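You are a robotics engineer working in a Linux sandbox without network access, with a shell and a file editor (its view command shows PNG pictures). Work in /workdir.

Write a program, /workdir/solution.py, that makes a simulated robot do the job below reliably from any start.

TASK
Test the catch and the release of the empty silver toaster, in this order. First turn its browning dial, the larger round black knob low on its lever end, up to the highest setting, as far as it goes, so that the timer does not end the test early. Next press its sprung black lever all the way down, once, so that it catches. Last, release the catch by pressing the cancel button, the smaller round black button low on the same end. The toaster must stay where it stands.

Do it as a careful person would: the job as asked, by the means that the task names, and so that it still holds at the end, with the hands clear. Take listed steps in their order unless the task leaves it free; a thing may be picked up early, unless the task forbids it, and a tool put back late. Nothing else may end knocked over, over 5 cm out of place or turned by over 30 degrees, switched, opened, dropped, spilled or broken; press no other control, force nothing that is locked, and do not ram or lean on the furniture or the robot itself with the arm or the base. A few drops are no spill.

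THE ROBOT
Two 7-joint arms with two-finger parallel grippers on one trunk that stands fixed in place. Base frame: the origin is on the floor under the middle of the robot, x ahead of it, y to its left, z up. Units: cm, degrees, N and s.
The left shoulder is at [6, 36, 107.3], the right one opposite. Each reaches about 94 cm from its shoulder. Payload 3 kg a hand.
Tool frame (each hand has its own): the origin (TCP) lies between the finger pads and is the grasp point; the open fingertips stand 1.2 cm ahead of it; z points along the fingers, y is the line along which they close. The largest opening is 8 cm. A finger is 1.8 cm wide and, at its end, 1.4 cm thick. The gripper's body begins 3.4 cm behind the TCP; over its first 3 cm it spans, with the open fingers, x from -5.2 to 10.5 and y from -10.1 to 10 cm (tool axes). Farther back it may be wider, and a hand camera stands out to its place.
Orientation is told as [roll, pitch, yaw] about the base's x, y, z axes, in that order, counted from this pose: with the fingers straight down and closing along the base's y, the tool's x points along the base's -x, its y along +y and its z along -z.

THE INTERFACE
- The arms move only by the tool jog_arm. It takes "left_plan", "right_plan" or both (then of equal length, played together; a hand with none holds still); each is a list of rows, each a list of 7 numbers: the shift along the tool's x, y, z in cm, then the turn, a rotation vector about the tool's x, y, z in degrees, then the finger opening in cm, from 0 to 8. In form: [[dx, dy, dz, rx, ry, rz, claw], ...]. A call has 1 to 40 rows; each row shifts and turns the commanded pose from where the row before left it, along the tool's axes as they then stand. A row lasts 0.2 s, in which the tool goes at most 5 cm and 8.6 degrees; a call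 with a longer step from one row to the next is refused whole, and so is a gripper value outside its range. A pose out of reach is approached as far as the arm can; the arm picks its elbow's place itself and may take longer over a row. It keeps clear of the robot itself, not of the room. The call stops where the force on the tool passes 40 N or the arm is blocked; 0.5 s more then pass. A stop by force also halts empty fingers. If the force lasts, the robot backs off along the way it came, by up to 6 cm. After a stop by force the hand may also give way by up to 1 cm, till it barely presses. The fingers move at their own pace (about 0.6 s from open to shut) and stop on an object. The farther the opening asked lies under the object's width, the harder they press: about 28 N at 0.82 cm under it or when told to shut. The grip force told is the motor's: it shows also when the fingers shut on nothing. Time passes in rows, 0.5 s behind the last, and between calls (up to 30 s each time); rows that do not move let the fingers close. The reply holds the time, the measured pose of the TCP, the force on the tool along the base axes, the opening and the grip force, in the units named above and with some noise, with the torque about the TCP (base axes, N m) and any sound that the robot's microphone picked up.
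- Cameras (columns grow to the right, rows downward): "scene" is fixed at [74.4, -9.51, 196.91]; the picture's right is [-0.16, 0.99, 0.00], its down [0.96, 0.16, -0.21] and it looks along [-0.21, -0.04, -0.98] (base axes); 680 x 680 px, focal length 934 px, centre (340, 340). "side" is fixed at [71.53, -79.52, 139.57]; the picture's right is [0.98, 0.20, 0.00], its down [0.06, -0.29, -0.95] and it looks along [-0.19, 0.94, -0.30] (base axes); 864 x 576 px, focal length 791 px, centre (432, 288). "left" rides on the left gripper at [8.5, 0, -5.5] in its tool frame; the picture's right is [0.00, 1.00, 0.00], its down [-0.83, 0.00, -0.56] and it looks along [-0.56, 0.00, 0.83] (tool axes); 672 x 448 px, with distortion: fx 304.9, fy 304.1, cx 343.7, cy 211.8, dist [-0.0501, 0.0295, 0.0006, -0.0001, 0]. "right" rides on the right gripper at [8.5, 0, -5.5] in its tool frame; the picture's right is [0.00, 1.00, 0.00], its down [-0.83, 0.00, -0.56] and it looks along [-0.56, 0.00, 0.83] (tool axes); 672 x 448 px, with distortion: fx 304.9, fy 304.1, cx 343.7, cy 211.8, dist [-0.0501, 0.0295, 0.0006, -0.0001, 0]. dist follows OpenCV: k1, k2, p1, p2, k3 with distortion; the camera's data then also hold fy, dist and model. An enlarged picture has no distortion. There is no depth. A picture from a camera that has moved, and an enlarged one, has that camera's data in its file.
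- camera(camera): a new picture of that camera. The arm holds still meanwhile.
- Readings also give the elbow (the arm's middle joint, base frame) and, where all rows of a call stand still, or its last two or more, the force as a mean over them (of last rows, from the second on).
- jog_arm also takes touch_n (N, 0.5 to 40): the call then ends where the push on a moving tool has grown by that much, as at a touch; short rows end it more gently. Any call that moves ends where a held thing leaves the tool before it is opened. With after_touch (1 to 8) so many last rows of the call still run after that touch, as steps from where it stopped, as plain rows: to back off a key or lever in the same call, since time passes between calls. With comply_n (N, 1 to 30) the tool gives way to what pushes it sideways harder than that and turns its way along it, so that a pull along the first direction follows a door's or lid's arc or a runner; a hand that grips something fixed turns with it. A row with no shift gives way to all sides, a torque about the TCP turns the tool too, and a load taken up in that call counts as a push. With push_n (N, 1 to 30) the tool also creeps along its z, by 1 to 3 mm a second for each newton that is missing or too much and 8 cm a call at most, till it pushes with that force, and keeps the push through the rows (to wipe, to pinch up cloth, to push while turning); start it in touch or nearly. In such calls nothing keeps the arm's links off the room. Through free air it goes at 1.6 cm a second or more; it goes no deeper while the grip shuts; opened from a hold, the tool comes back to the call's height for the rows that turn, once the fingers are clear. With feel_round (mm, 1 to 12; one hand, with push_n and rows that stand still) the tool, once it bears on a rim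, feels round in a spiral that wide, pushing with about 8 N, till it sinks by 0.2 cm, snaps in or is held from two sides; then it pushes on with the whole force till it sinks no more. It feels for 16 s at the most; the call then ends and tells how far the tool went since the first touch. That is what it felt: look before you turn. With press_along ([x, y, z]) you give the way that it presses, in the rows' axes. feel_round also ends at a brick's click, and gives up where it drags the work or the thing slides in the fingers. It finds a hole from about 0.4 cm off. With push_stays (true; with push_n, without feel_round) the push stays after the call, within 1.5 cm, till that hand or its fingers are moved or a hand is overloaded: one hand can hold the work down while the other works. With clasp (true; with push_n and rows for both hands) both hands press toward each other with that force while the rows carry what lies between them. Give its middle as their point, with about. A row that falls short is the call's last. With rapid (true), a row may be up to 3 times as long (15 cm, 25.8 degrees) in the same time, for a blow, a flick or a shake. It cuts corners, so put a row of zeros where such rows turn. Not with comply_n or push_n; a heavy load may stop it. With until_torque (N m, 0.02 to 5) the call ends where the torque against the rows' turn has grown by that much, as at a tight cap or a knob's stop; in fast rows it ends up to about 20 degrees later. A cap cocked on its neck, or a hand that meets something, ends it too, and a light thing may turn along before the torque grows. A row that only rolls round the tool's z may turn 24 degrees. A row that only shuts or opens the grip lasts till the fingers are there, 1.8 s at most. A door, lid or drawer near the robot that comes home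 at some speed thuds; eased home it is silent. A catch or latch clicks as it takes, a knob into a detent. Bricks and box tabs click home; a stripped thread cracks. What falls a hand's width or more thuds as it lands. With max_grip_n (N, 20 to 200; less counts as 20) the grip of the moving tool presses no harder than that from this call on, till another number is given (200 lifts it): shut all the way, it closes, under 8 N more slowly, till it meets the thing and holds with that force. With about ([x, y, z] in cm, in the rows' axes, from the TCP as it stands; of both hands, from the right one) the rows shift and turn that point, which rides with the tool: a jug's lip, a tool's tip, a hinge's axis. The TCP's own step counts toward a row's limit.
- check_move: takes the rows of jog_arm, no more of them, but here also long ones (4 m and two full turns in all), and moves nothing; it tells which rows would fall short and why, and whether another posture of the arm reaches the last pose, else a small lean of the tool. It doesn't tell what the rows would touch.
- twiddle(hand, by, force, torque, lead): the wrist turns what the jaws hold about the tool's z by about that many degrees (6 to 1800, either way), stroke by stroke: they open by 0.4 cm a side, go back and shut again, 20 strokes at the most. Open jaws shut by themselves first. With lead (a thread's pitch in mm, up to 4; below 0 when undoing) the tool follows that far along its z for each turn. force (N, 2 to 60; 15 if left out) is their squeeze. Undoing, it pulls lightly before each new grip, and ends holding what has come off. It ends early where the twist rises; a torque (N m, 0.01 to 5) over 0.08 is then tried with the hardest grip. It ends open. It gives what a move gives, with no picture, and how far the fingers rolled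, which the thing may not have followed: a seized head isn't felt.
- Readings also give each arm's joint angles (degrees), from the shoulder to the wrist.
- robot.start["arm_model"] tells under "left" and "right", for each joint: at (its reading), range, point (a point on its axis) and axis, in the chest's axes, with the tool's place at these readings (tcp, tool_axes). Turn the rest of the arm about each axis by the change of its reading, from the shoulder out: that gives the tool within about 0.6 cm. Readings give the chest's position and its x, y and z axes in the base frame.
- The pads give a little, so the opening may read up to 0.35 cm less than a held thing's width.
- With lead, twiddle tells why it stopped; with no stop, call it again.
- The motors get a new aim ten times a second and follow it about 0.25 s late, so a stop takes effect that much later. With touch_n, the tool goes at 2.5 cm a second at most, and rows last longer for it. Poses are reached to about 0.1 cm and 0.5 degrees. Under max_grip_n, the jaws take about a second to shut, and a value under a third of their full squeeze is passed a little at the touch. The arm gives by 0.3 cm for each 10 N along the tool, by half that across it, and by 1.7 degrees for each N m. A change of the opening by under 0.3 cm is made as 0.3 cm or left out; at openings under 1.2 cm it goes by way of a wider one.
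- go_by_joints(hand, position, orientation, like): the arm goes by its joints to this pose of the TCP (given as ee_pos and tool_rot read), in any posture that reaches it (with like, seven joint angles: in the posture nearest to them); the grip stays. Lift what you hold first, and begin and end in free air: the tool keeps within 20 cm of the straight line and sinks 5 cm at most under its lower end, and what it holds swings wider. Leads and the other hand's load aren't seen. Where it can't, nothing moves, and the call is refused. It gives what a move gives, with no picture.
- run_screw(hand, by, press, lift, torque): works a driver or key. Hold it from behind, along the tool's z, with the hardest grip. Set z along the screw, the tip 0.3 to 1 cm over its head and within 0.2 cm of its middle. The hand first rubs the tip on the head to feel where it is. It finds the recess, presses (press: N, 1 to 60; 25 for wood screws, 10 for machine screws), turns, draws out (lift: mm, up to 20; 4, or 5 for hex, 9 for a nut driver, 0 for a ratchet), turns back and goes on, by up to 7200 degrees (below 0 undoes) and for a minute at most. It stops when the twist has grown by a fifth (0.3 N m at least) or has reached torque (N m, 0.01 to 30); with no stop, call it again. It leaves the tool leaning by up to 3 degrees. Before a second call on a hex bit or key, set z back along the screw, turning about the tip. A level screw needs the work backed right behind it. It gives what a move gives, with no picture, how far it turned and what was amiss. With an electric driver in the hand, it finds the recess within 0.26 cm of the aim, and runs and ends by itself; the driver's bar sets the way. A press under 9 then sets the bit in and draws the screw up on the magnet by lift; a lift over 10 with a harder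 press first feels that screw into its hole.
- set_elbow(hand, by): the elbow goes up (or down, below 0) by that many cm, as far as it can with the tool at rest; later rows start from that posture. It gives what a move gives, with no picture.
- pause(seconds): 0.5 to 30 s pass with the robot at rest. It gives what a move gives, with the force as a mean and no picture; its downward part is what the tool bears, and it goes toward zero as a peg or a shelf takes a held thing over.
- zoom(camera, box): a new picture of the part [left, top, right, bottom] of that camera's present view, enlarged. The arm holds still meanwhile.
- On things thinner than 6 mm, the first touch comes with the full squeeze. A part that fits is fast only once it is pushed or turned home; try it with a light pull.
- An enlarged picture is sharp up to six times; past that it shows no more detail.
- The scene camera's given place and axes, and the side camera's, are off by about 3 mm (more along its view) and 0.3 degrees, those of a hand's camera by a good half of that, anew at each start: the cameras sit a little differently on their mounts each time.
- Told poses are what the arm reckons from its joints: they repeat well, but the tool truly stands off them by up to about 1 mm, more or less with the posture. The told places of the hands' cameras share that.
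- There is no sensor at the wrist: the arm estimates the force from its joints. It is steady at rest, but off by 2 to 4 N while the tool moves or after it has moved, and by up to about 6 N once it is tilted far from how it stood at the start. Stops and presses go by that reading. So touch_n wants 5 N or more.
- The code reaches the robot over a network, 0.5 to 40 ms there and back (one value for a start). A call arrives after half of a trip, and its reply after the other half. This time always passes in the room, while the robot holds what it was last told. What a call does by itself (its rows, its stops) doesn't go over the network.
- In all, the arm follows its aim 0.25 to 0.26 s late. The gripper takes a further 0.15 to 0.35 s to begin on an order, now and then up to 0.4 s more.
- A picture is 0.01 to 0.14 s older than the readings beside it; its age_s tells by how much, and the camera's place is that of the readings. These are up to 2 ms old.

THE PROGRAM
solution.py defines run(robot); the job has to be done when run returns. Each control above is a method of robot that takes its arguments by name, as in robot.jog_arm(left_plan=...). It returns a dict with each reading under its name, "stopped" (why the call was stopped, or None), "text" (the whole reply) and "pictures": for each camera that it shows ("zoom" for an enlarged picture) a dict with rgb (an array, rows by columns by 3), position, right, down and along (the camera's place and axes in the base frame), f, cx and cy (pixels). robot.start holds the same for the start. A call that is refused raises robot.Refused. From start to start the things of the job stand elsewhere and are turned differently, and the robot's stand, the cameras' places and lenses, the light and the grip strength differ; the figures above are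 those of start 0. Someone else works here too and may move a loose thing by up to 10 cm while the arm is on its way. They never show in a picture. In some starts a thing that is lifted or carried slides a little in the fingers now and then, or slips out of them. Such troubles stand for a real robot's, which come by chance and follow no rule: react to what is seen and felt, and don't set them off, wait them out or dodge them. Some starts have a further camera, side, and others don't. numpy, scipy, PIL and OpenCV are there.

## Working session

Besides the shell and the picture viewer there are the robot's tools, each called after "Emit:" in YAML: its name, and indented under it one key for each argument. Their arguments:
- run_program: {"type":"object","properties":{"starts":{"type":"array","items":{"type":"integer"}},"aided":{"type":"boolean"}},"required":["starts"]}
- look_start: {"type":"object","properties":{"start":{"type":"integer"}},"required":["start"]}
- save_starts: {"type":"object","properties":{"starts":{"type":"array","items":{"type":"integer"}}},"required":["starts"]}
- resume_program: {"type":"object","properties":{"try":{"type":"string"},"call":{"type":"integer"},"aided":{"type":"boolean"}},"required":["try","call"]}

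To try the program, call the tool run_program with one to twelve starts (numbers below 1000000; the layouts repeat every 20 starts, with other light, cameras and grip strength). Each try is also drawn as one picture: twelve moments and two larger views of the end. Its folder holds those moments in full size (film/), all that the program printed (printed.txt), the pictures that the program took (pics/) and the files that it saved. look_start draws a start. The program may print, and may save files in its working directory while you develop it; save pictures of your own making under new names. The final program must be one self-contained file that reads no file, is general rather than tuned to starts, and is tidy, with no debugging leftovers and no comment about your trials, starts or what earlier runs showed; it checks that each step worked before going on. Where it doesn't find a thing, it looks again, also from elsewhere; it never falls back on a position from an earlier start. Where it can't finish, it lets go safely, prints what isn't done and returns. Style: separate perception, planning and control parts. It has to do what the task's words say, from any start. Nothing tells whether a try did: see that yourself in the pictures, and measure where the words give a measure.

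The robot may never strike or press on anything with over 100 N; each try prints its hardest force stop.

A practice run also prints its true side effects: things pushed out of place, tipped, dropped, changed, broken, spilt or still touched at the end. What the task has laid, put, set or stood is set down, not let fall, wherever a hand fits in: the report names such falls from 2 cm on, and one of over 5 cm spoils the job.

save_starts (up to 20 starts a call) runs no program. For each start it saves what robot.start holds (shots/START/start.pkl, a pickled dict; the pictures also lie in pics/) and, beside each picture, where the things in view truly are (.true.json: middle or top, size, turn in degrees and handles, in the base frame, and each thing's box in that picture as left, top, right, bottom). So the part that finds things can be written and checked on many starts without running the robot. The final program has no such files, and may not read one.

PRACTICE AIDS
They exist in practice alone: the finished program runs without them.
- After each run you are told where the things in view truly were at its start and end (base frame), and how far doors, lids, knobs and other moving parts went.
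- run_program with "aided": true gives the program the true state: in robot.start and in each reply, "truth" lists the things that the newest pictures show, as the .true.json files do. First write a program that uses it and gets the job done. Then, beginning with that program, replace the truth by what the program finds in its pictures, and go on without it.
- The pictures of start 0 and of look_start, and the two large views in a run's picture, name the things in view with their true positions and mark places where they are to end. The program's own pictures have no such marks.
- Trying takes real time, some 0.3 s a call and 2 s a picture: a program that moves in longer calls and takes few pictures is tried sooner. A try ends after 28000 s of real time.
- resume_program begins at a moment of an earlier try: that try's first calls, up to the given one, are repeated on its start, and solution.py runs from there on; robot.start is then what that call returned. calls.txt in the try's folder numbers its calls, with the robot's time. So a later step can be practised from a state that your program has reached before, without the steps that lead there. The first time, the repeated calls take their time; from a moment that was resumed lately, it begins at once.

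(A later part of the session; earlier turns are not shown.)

```bash
cd /workdir && md5sum solution.py main.py && wc -l solution.py && cat solution.py
```

```text
5bff2cd141cbdd991cd6a57b96b6160f  solution.py
5bff2cd141cbdd991cd6a57b96b6160f  main.py
773 solution.py
"""Test a toaster's catch and release: dial up to its stop, lever down, cancel.

One hand does the job and watches it with its own camera. Units are cm, degrees and N.
The toaster's frame has its origin on the lever end, midway between the dial and the
cancel button; x points into the toaster, y to the left as seen from that end, z up.
"""
import itertools
import math
from typing import NamedTuple

import cv2
import numpy as np
from scipy.ndimage import map_coordinates, uniform_filter1d
from scipy.spatial.transform import Rotation

X, Y, Z = np.eye(3)


class Trouble(Exception):
    """Something did not go as planned; the step may be tried again."""


class GiveUp(Exception):
    """Trying again would not be the job as it was asked."""


def turn(axis, degrees):
    return Rotation.from_rotvec(math.radians(degrees) * axis).as_matrix()


def turn_between(axes, other):
    """The rotation vector (radians, in the first axes) that leads to the other axes."""
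    return Rotation.from_matrix(axes.T @ other).as_rotvec()


class Pose(NamedTuple):
    position: np.ndarray
    axes: np.ndarray

    def towards(self, other, share):
        swing = Rotation.from_rotvec(share * turn_between(self.axes, other.axes))
        return Pose(self.position + share * (other.position - self.position),
                    self.axes @ swing.as_matrix())

    def apart(self, other):
        """Distance and angle to the other pose."""
        return (np.linalg.norm(other.position - self.position),
                math.degrees(np.linalg.norm(turn_between(self.axes, other.axes))))


# ------------------------------------------------------------------ the toaster's shape

DIAL, DIAL_RADIUS, DIAL_HEIGHT = -3.0 * Y, 1.15, 1.08
POINTER_HEIGHT = 1.25
DIAL_HIGHEST = 250.0  # the pointer at the last numeral, clockwise from straight up
BUTTON, BUTTON_RADIUS, BUTTON_HEIGHT = 3.0 * Y, 0.65, 0.41
BUTTON_TRAVEL = 0.2
LEVER_LOW, LEVER_HIGH = np.array([-2.46, -1.68, 11.43]), np.array([-0.21, 1.68, 12.48])
LEVER_ROUNDING = 0.37
LEVER_TRAVEL = 7.6


def box_corners(low, high):
    return np.array(list(itertools.product(*zip(low, high))), float)


def knob_points(foot, radius, height, chamfer):
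    angle = np.linspace(0, 2 * np.pi, 40, endpoint=False)
    circle = np.outer(np.cos(angle), Y) + np.outer(np.sin(angle), Z)
    profile = (0, radius), (height - chamfer, radius), (height, radius - chamfer)
    return np.vstack([foot - h * X + r * circle for h, r in profile])


def rounded_box_points(low, high, radius):
    octant = np.array(list(itertools.product(range(4), repeat=3))[1:], float)
    octant /= np.linalg.norm(octant, axis=1, keepdims=True)
    corners = box_corners(low + radius, high - radius)
    signs = box_corners(-np.ones(3), np.ones(3))
    return np.vstack([c + radius * s * octant for c, s in zip(corners, signs)])


# The black parts of the lever end, each as the points of a convex body.
BLACK_PARTS = {
    "dial": knob_points(DIAL, DIAL_RADIUS, DIAL_HEIGHT, 0.14),
    "button": knob_points(BUTTON, BUTTON_RADIUS, BUTTON_HEIGHT, 0.06),
    "slot": box_corners((-0.12, -0.36, 3.43), (0.1, 0.36, 12.2)),
    "lever": rounded_box_points(LEVER_LOW, LEVER_HIGH, LEVER_ROUNDING),
    "plinth": box_corners((0, -6, -3.3), (0.1, 6, -2.25)),
}


class Toaster(NamedTuple):
    """The toaster's frame in the base frame, and how far its lever is down."""
    x: float
    y: float
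    z: float
    yaw: float
    travel: float

    @property
    def origin(self):
        return np.array(self[:3])

    @property
    def axes(self):
        return turn(Z, self.yaw)

    def place(self, points):
        return self.origin + points @ self.axes.T

    def place_part(self, name, points):
        return self.place(points - self.travel * Z if name == "lever" else points)

    def place_pose(self, position, axes):
        return Pose(self.place(position), self.axes @ axes)


# --------------------------------------------------------------------------- perception

FITTED_PARTS = ("dial", "button", "slot", "lever")
EDGE_NOISE = 0.15  # generous, as neighbouring edge points err alike

# How far a fit may stray from its guess (x, y, z, yaw, travel), and the camera from its
# told mount (shift, then rotation vector in radians, both in the camera's axes).
FREE = (5.0, 5.0, 5.0, 20.0, 1.0)
ON_COUNTER = (2.0, 2.0, 0.05, 3.0, 1.0)
ACROSS_VIEW = (0.01, 0.5, 0.5, 0.01, 0.01)
MOUNT_FREE = (0.25,) * 3 + (0.003,) * 3
MOUNT_FIXED = (1e-6,) * 6


class Picture:
    """A grey picture without distortion, and the camera that took it."""

    def __init__(self, data):
        self.focal = np.array([data["f"], data.get("fy", data["f"])])
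        self.centre = np.array([data["cx"], data["cy"]]) - 0.5
        self.position = np.asarray(data["position"], float)
        self.axes = np.column_stack([data["right"], data["down"], data["along"]])
        grey = data["rgb"].astype(np.float32).mean(axis=2)
        if "dist" in data:
            matrix = np.diag([*self.focal, 1.0])
            matrix[:2, 2] = self.centre
            grey = cv2.undistort(grey, matrix, np.asarray(data["dist"], float))
        self.grey = cv2.GaussianBlur(grey, (0, 0), 0.8)

    def camera(self, mount):
        return Pose(self.position + self.axes @ mount[:3],
                    self.axes @ Rotation.from_rotvec(mount[3:]).as_matrix())

    def project(self, points, mount):
        position, axes = self.camera(mount)
        seen = (points - position) @ axes
        return self.centre + self.focal * seen[..., :2] / np.maximum(seen[..., 2:], 1.0)

    def pixels_per_cm(self, point):
        return self.focal[0] / max((point - self.position) @ self.axes[:, 2], 1.0)

    def sample(self, pixels):
        """The brightness at these pixels; NaN outside the picture."""
        return map_coordinates(self.grey, [pixels[..., 1], pixels[..., 0]], order=1, cval=np.nan)


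class Edges(NamedTuple):
    """Points on a part's outline, and where one picture shows them."""
    picture: Picture
    part: str
    points: np.ndarray
    normals: np.ndarray
    pixels: np.ndarray
    expected: int

    def misfit(self, toaster, mount):
        """How far the model's outline lies outside the seen one, in cm."""
        model = self.picture.project(toaster.place_part(self.part, self.points), mount)
        across = ((model - self.pixels) * self.normals).sum(axis=1)
        return across / self.picture.pixels_per_cm(toaster.origin)

    def share_matched(self, toaster, mount):
        allowed = max(0.08, 1.0 / self.picture.pixels_per_cm(toaster.origin))
        return (np.abs(self.misfit(toaster, mount)) < allowed).sum() / max(self.expected, 15)


class Sighting(NamedTuple):
    toaster: Toaster
    edges: list


def outline_points(points, pixels, count=60):
    """Evenly spread points on a convex body's outline, and its outward normals in the picture."""
    start = cv2.convexHull(pixels.astype(np.float32), returnPoints=False)[:, 0]
    end = np.roll(start, -1)
    sides = pixels[end] - pixels[start]
    lengths = np.linalg.norm(sides, axis=1)
    run_up = np.cumsum(lengths)
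    spread = (np.arange(count) + 0.5) / count * run_up[-1]
    side = np.searchsorted(run_up, spread)
    left = ((run_up[side] - spread) / lengths[side])[:, None]
    normals = np.column_stack([sides[side, 1], -sides[side, 0]]) / lengths[side, None]
    return left * points[start[side]] + (1 - left) * points[end[side]], normals


def find_edges(picture, toaster, mount, parts, reach):
    """Seek the step from black to silver within reach (cm) of each part's outline."""
    scale = picture.pixels_per_cm(toaster.origin)
    shown = {name: picture.project(toaster.place_part(name, points), mount)
             for name, points in BLACK_PARTS.items()}
    hulls = {name: cv2.convexHull(pixels.astype(np.float32)) for name, pixels in shown.items()}
    offsets = np.arange(-reach * scale - 1.5, reach * scale + 1.5, 0.5)
    found = []
    for part in parts:
        points, normals = outline_points(BLACK_PARTS[part], shown[part])
        pixels = picture.project(toaster.place_part(part, points), mount)
        others = [hull for name, hull in hulls.items() if name != part]
        on_silver = np.array([all(cv2.pointPolygonTest(hull, pixel, True) < -0.15 * scale
                                  for hull in others) for pixel in map(tuple, pixels.tolist())])
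        profiles = picture.sample(pixels[:, None] + normals[:, None] * offsets[:, None])
        rise = np.nan_to_num(np.gradient(profiles, axis=1))
        peak = rise[:, 1:-1].argmax(axis=1) + 1
        before, at, after = (rise[np.arange(len(peak)), peak + k] for k in (-1, 0, 1))
        between = np.clip(0.5 * (after - before) / np.maximum(2 * at - before - after, 1e-6), -1, 1)
        pixels = pixels + normals * (offsets[peak] + 0.5 * between)[:, None]
        keep = on_silver & (at > 0.025 * picture.sample(pixels))
        found.append(Edges(picture, part, points[keep], normals[keep], pixels[keep],
                           expected=on_silver.sum()))
    return found


def solve(edges, guess, mount, slack, mount_slack=MOUNT_FIXED, outlier=0.04):
    """The toaster and camera mount that fit the edges best (robust Gauss-Newton)."""
    prior, slack = np.r_[guess, mount], np.r_[slack, mount_slack]

    def misfit(state):
        return np.concatenate([e.misfit(Toaster(*state[:5]), state[5:]) for e in edges])

    state = prior.copy()
    for _ in range(5):
        error = misfit(state)
        slope = np.column_stack([(misfit(state + step) - error) / 1e-3
                                 for step in np.diag(1e-3 * slack)])
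        weighted = slope.T / (1 + (error / outlier) ** 2) / EDGE_NOISE ** 2
        state -= slack * np.linalg.solve(weighted @ slope + np.eye(len(state)),
                                         weighted @ error + (state - prior) / slack)
    return Toaster(*state[:5]), state[5:]


def fit(picture, guess, mount, slack, parts=FITTED_PARTS):
    """Fit the parts' outlines to a picture. None unless each of them is plainly there."""
    toaster = guess
    for reach in (0.6, 0.4, 0.25, 0.15):
        edges = find_edges(picture, toaster, mount, parts, reach)
        toaster, _ = solve(edges, toaster, mount, slack, outlier=reach / 4)
    shares = [e.share_matched(toaster, mount) for e in edges]
    if min(shares) < 0.4 or np.mean(shares) < 0.6:  # a glossy part loses some outline to glare
        return None
    return Sighting(toaster, edges)


def with_lever_as_seen(picture, toaster, mount):
    """The toaster with its lever at the height where the picture is darkest."""
    inside = box_corners(LEVER_LOW + LEVER_ROUNDING, LEVER_HIGH - LEVER_ROUNDING)
    travels = np.linspace(0, LEVER_TRAVEL, 39)
    points = toaster.place(inside - travels[:, None, None] * Z)
    brightness = np.nan_to_num(picture.sample(picture.project(points, mount)), nan=255)
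    return toaster._replace(travel=travels[brightness.mean(axis=1).argmin()])


def dark_spots(picture, count=40):
    """Pixels that could be the cancel button: dark, and brighter all round."""
    logs = np.log(picture.grey + 5)
    strength = np.zeros_like(logs)
    for distance in (15, 21, 29, 40, 55):
        radius = picture.focal[0] * BUTTON_RADIUS / distance
        smooth = cv2.GaussianBlur(logs, (0, 0), 0.35 * radius)
        shifts = [(round(1.7 * radius * math.cos(a)), round(1.7 * radius * math.sin(a)))
                  for a in np.arange(12) * math.pi / 6]
        around = np.min([np.roll(smooth, shift, (0, 1)) for shift in shifts], axis=0)
        strength = np.maximum(strength, around - smooth)
    peaks = (strength > 0.1) & (strength == cv2.dilate(strength, np.ones((9, 9))))
    rows, columns = np.nonzero(peaks)
    best = np.argsort(-strength[rows, columns])[:count]
    return np.column_stack([columns[best], rows[best]])


def contrast_pairs():
    """Pairs of a black and a silver point near it on the lever end, wherever the lever is."""
    pairs = []
    for way in (Y, -Y, Z):
        pairs.append((DIAL - 0.5 * X + 0.7 * way, DIAL - 0.5 * X + 1.7 * way))
        pairs.append((DIAL - 0.5 * X, DIAL - 0.5 * X + 2.6 * way))
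        pairs.append((BUTTON - 0.2 * X, BUTTON + 1.3 * way))
    pairs += [(z * Z, z * Z + side * Y) for z in (6.5, 8.0, 9.5) for side in (-0.9, 0.9)]
    pairs += [(y * Y - 2.7 * Z, y * Y - 1.8 * Z) for y in (0.0, 1.5)]
    pairs += [(3.8 * Z, z * Z) for z in (2.6, 1.5)]
    return np.array(pairs)


def rough_guesses(picture, mount, count=4):
    """Try each dark spot as the cancel button, at every distance and turn; the likeliest first."""
    position, axes = picture.camera(mount)
    pairs, distances = contrast_pairs(), np.geomspace(12, 75, 75)
    guesses = []
    for spot in dark_spots(picture):
        ray = axes @ np.append((spot - picture.centre) / picture.focal, 1)
        for yaw in np.arange(-45, 46, 7.5):
            turned = turn(Z, yaw)
            origins = position + np.outer(distances, ray) - turned @ (BUTTON - 0.2 * X)
            points = origins[:, None, None] + pairs @ turned.T
            logs = np.log(picture.sample(picture.project(points, mount)) + 5)
            scores = np.nan_to_num(np.tanh((logs[..., 1] - logs[..., 0]) / 0.6)).mean(axis=1)
            guesses.append((scores.max(), Toaster(*origins[scores.argmax()], yaw, 0.0)))
    return [toaster for _, toaster in sorted(guesses, reverse=True)[:count]]


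def track(picture, guess, mount, slack):
    """Fit the toaster near where it is believed to be, with its lever anywhere."""
    return fit(picture, with_lever_as_seen(picture, guess, mount), mount, slack)


def search(picture, mount):
    """Find the toaster's lever end anywhere in a picture, or return None."""
    sightings = (track(picture, guess, mount, FREE) for guess in rough_guesses(picture, mount))
    return next(filter(None, sightings), None)


def read_dial(picture, toaster, mount):
    """The angle of the dial's white pointer, clockwise from straight up; None if it isn't seen."""
    angles = np.radians(np.arange(360))
    ways = np.outer(np.cos(angles), Z) - np.outer(np.sin(angles), Y)
    points = DIAL - POINTER_HEIGHT * X + np.linspace(0.5, 0.9, 5)[:, None, None] * ways
    ring = picture.sample(picture.project(toaster.place(points), mount)).mean(axis=0)
    ring = uniform_filter1d(np.nan_to_num(ring), 9, mode="wrap")
    peak, black = ring.argmax(), np.median(ring)
    if ring[peak] < 1.3 * black + 3:
        return None
    near = peak + np.arange(-25, 26)
    weights = np.maximum(ring[near % 360] - (ring[peak] + black) / 2, 0)
    return (np.average(near, weights=weights) + 45) % 360 - 45


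# ----------------------------------------------------------------------------- planning

FINGERS_DOWN = np.diag([-1.0, 1.0, -1.0])
SIDES = {"left": 1.0, "right": -1.0}
FINGERTIP_UPPER = np.array([-0.9, 0.0, 1.2])  # a fingertip's two edges, in the tool frame
FINGERTIP_LOWER = np.array([0.9, 0.0, 1.2])
< truncated lines 351-446 >
...X_ROWS = 6.0, 40
TOUCH = 8.0  # a rise in force that tells of an obstacle
END_STOP = 5.0  # a rise in force that tells of the end of a control's travel
HARDEST_PRESS = 14.0
ELBOW_OVER_SHOULDER = 9.0  # a low elbow keeps the tilted wrist away from its limits


class Hand:
    """One arm with its gripper and camera. Rows add up, so it keeps track of the pose commanded."""

    def __init__(self, robot, side):
        self.robot, self.side, self.reply = robot, side, robot.start
        self.aim, self.opening = self.pose, min(self.read("finger_gap"), WIDE_OPEN)
        self.sounds = ""
        self.start_picture = Picture(robot.start["pictures"][side])
        position, axes = self.pose
        self.camera = Pose((self.start_picture.position - position) @ axes,
                           axes.T @ self.start_picture.axes)

    def read(self, name):
        return self.reply[f"{self.side}_{name}"]

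    @property
    def pose(self):
        turned = Rotation.from_euler("xyz", self.read("tool_rot"), degrees=True).as_matrix()
        return Pose(np.array(self.read("ee_pos"), float), turned @ FINGERS_DOWN)

    @property
    def force(self):
        return np.array(self.read("contact_force"), float)

    def _jog(self, rows, **limits):
        self.reply = self.robot.jog_arm(**{f"{self.side}_plan": rows}, **limits)
        self.sounds += "".join(line for line in self.reply["text"].splitlines()
                               if line.startswith("heard"))

    def follow(self, path, step, **limits):
        """Go through these poses. Returns False if a touch or a force stopped the hand."""
        rows = []
        for goal in path:
            distance, angle = self.aim.apart(goal)
            count = math.ceil(max(distance / step, angle / ROW_TURN, 1))
            for rows_left in range(count, 0, -1):
                here, self.aim = self.aim, self.aim.towards(goal, 1 / rows_left)
                shift = (self.aim.position - here.position) @ here.axes
                swing = np.degrees(turn_between(here.axes, self.aim.axes))
                rows.append([*shift.tolist(), *swing.tolist(), self.opening])
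        for first in range(0, len(rows), MAX_ROWS):
            self._jog(rows[first:first + MAX_ROWS], **limits)
            if self.reply["stopped"]:
                self.aim = self.pose
                return False
        return True

    def move(self, *path, step=FAST, **limits):
        """Go through free air, and make sure of arriving."""
        for _ in range(3):
            if not self.follow(path, step, **limits):
                raise Trouble(f"the {self.side} hand was stopped: {self.reply['stopped']}")
            distance, angle = self.pose.apart(path[-1])
            if distance < 0.3 and angle < 1.5:
                self.aim = self.aim.towards(self.pose, 0.4)  # wears off any lasting offset
                return
            self.aim, path = self.pose, path[-1:]
        raise Trouble(f"the {self.side} hand does not reach {path[-1].position.round(1)}")

    def push_home(self, poses, way, step):
        """Push a control this way, pose by pose. Returns whether the end of its travel was felt."""
        free = self.force @ way
        for pose in poses:
            stopped = not self.follow([pose], step, touch_n=HARDEST_PRESS)
            if stopped or free - self.force @ way > END_STOP:
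                return True
        return False

    def set_opening(self, opening):
        """Move the fingers alone. Returns the gap that they come to."""
        if opening != self.opening:
            self.opening = opening
            self._jog([[0.0] * 6 + [opening]] * 2)
        return self.read("finger_gap")

    def lower_elbow(self):
        excess = self.read("elbow")[2] - self.reply["chest position"][2] - ELBOW_OVER_SHOULDER
        if excess > 7.0:
            self.reply = self.robot.set_elbow(hand=self.side, by=-excess)
            self.aim = self.pose

    def settle(self):
        """Come fully to rest, as a picture is a little older than the pose told with it."""
        self.reply = self.robot.pause(seconds=0.5)

    def look(self):
        self.settle()
        return Picture(self.robot.camera(camera=self.side)["pictures"][self.side])

    def look_closely(self, points):
        """An enlarged picture of these points (base frame)."""
        self.settle()
        lens, (position, axes) = self.start_picture, self.pose
        seen = ((points - position) @ axes - self.camera.position) @ self.camera.axes
        pixels = lens.centre + lens.focal * seen[:, :2] / np.maximum(seen[:, 2:], 1.0)
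        size = np.array(lens.grey.shape[::-1])
        low = np.clip(pixels.min(axis=0), 0, size - 60)
        high = np.clip(pixels.max(axis=0), low + 60, size)
        reply = self.robot.zoom(camera=self.side, box=[int(v) for v in (*low, *high)])
        return Picture(reply["pictures"]["zoom"])


# ------------------------------------------------------------------------------ the job

LEVER_END = box_corners((-2.5, -5.0, -2.8), (0.0, 5.0, 13.5))
AROUND_KNOB = box_corners((-1.0, -2.5, -2.5), (0.0, 2.5, 2.5))
POINTER_DOUBT, LEVER_DOUBT = 8.0, 0.5  # how far a reading from a picture may be off at the worst
TRIES = 4


class ToasterTest:
    """The steps of the job. Each looks first, acts, and looks again to see that it worked."""

    def __init__(self, robot):
        self.robot = robot
        self.hands = {side: Hand(robot, side) for side in SIDES}
        self.hand = self.hands["right"]
        self.mount = np.zeros(6)
        self.toaster = None
        self.lost = True
        self.dial_angle = None
        self.lever_pressed = self.cancel_worked = False

    def attempt(self, step):
        """Carry out a step; after trouble, draw back, find the toaster anew and try again."""
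        for tries_left in reversed(range(TRIES)):
            try:
                if self.lost:
                    self.find_toaster()
                return step()
            except Trouble as trouble:
                if not tries_left:
                    raise
                print(f"Trying again: {trouble}.")
                self.draw_back()
                self.lost = True

    def draw_back(self):
        """Let go, and take the hand straight back from the toaster."""
        if self.hand.opening in DIAL_GRIPS:
            self.hand.set_opening(DIAL_OPEN)
        if self.toaster is not None:
            self.hand.follow([backed_off(self.toaster, self.hand.aim)], 2 * CAREFUL)

    def retire(self):
        self.draw_back()
        self.hand.follow([survey_poses(self.hand.side)[0]], FAST)

    # Looking

    def survey(self, side):
        """With this hand, and the other out of the way, look over the counter for the toaster."""
        if self.hand.side != side:
            self.retire()
            self.mount = np.zeros(6)
        self.hand = self.hands[side]
        for other in set(SIDES) - {side}:
            self.hands[other].move(rest_pose(other))
        self.hand.opening = WIDE_OPEN
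        for pose in survey_poses(side):
            self.hand.move(pose)
            sighting = search(self.hand.look(), self.mount)
            if sighting:
                self.toaster = sighting.toaster
                return
        raise Trouble("the toaster is not to be seen")

    def picture_from(self, view):
        self.hand.opening = WIDE_OPEN
        self.hand.move(view_pose(self.toaster, self.hand.camera, *view))
        if view == FRONT_VIEW:
            self.hand.lower_elbow()
        return self.hand.look_closely(self.toaster.place(LEVER_END))

    def find_toaster(self):
        """Find the toaster, then measure its place and the camera's mount from several sides."""
        self.survey(self.hand.side)
        if best_side(self.toaster) != self.hand.side:
            self.survey(best_side(self.toaster))
        edges = []
        for view in (FRONT_VIEW, *OTHER_VIEWS):
            picture = self.picture_from(view)
            sighting = track(picture, self.toaster, self.mount, FREE) or search(picture, self.mount)
            if not sighting:
                raise Trouble("the toaster is not where it was")
            self.toaster = sighting.toaster
            edges += sighting.edges
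        toaster, mount = solve(edges, self.toaster, np.zeros(6), FREE, MOUNT_FREE, outlier=0.5)
        toaster, mount = solve(edges, toaster, mount, FREE, MOUNT_FREE)
        if min(e.share_matched(toaster, mount) for e in edges) < 0.3:
            raise Trouble("the views of the toaster do not agree")
        self.toaster, self.mount, self.lost = toaster, mount, False
        print("Toaster at ({:.2f}, {:.2f}, {:.2f}), turned by {:.1f} degrees.".format(*toaster[:4]))

    def inspect(self):
        """From the front, note where the toaster, its lever and its dial are now."""
        picture = self.picture_from(FRONT_VIEW)
        sighting = track(picture, self.toaster, self.mount, ON_COUNTER)
        if not sighting:
            raise Trouble("the toaster is not where it was")
        self.toaster = sighting.toaster
        self.dial_angle = read_dial(picture, self.toaster, self.mount)

    def sight_knob(self, part, centre):
        """From close by, make sure that the dial or the button is where the hand expects it."""
        picture = self.hand.look_closely(self.toaster.place(centre + AROUND_KNOB))
        sighting = fit(picture, self.toaster, self.mount, ACROSS_VIEW, [part])
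        if not sighting or np.linalg.norm(sighting.toaster.origin - self.toaster.origin) > 0.4:
            raise Trouble(f"the {part} is not where it was")
        return picture, sighting.toaster

    def pointer_angle(self):
        angle = read_dial(*self.sight_knob("dial", DIAL), self.mount)
        if angle is None:
            raise Trouble("the dial's pointer is not to be seen")
        return angle

    # The dial

    def turn_dial(self):
        hand, toaster = self.hand, self.toaster
        hand.opening = DIAL_OPEN
        hand.move(dial_pose(toaster, DIAL_ROLL, 2 * STANDOFF))
        hand.move(dial_pose(toaster, DIAL_ROLL, STANDOFF), step=CAREFUL, touch_n=TOUCH)
        angle = self.pointer_angle()
        hand.move(dial_pose(toaster, DIAL_ROLL, 1.4), step=CAREFUL, touch_n=TOUCH)
        hand.move(dial_pose(toaster, DIAL_ROLL), step=SLOW, touch_n=TOUCH)
        for grip in DIAL_GRIPS:
            while True:
                stroke, past_stop = dial_stroke(angle)
                self.stroke_dial(stroke, grip)
                before, angle = angle, self.pointer_angle()
                print(f"Dial turned from {before:.0f} to {angle:.0f} degrees.")
                stood_still = angle - before < 3.0
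                if past_stop and angle > DIAL_HIGHEST - (POINTER_DOUBT if stood_still else 3.0):
                    return self.draw_back()
                if stood_still:
                    break
        raise GiveUp(f"the dial turns no further than {angle:.0f} degrees")

    def stroke_dial(self, stroke, grip):
        """Grip the dial, roll the hand about its axis, let go and roll back."""
        hand, start, end = self.hand, DIAL_ROLL, DIAL_ROLL + stroke
        if abs(hand.set_opening(grip) - 2 * DIAL_RADIUS) > 0.3 or hand.read("finger_force") < 3:
            raise Trouble("the fingers did not get hold of the dial")
        if not hand.follow(dial_arc(self.toaster, start, end), CAREFUL, until_torque=1.0):
            raise Trouble("the hand met something while turning the dial")
        if hand.set_opening(DIAL_OPEN) < DIAL_OPEN - 0.6:
            raise Trouble("the fingers did not let go of the dial")
        hand.move(*dial_arc(self.toaster, end, start), step=CAREFUL, until_torque=1.0)

    def set_dial(self):
        self.turn_dial()
        self.inspect()
        if self.dial_angle is None or self.dial_angle < DIAL_HIGHEST - POINTER_DOUBT:
            raise Trouble("the dial is not seen at its highest setting")

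    # The lever

    def press_lever(self):
        """Push the lever to the end of its slot, and lift the fingers off the way they came."""
        hand, toaster = self.hand, self.toaster
        before, above = lever_pose(toaster, -1.2, STANDOFF + 1), lever_pose(toaster, -1.2)
        hand.opening = 0.0
        hand.move(before)
        hand.move(above, step=CAREFUL, touch_n=TOUCH)
        if hand.follow([lever_pose(toaster, LEVER_TRAVEL - 1.0)], CAREFUL, touch_n=HARDEST_PRESS):
            ends = [lever_pose(toaster, LEVER_TRAVEL + beyond) for beyond in LEVER_OVERRUNS]
            self.lever_pressed = hand.push_home(ends, -Z, SLOW)
        hand.move(above, step=CAREFUL)
        hand.move(before, step=2 * CAREFUL)

    def catch_lever(self):
        if not self.lever_pressed and self.toaster.travel < LEVER_TRAVEL - LEVER_DOUBT:
            self.press_lever()
        self.inspect()
        if self.toaster.travel < LEVER_TRAVEL - LEVER_DOUBT:
            if self.lever_pressed:
                raise GiveUp("the lever went all the way down but the catch does not hold it")
            raise Trouble("the lever did not go all the way down")
        print(f"The lever stays {self.toaster.travel:.1f} cm down by itself.")

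    # The cancel button

    def press_cancel(self):
        """Push the button in until its end is felt, listening for the lever to spring up."""
        hand, toaster = self.hand, self.toaster
        hand.opening = WIDE_OPEN
        hand.move(button_pose(toaster, -2 * STANDOFF))
        hand.move(button_pose(toaster, -STANDOFF), step=CAREFUL, touch_n=TOUCH)
        self.sight_knob("button", BUTTON)
        hand.move(button_pose(toaster, -0.6), step=CAREFUL, touch_n=TOUCH)
        hand.sounds = ""
        ends = [button_pose(toaster, BUTTON_TRAVEL + beyond) for beyond in BUTTON_OVERRUNS]
        hand.push_home(ends, toaster.axes @ X, CREEP)
        self.draw_back()
        self.cancel_worked = "pop" in hand.sounds

    def release_lever(self):
        if self.toaster.travel > LEVER_DOUBT:
            self.press_cancel()
        self.inspect()
        if self.toaster.travel > LEVER_DOUBT:
            raise Trouble("the lever did not come up")
        if not self.cancel_worked:
            raise GiveUp("the lever is up, but was not heard to spring up at the button's press")
        print("The lever is up again.")


def run(robot):
    test = ToasterTest(robot)
    to_do = [("turn the dial to its highest setting", test.set_dial),
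             ("press the lever down until it catches", test.catch_lever),
             ("release the catch with the cancel button", test.release_lever)]
    try:
        while to_do:
            test.attempt(to_do[0][1])
            to_do.pop(0)
        print("Done: the lever caught, and the cancel button released it.")
    except (Trouble, GiveUp, robot.Refused) as reason:
        print(f"Not done: {'; '.join(name for name, _ in to_do)}. Reason: {reason}.")
    try:
        test.retire()
    except robot.Refused as reason:
        print(f"The hand could not be drawn back: {reason}.")
```

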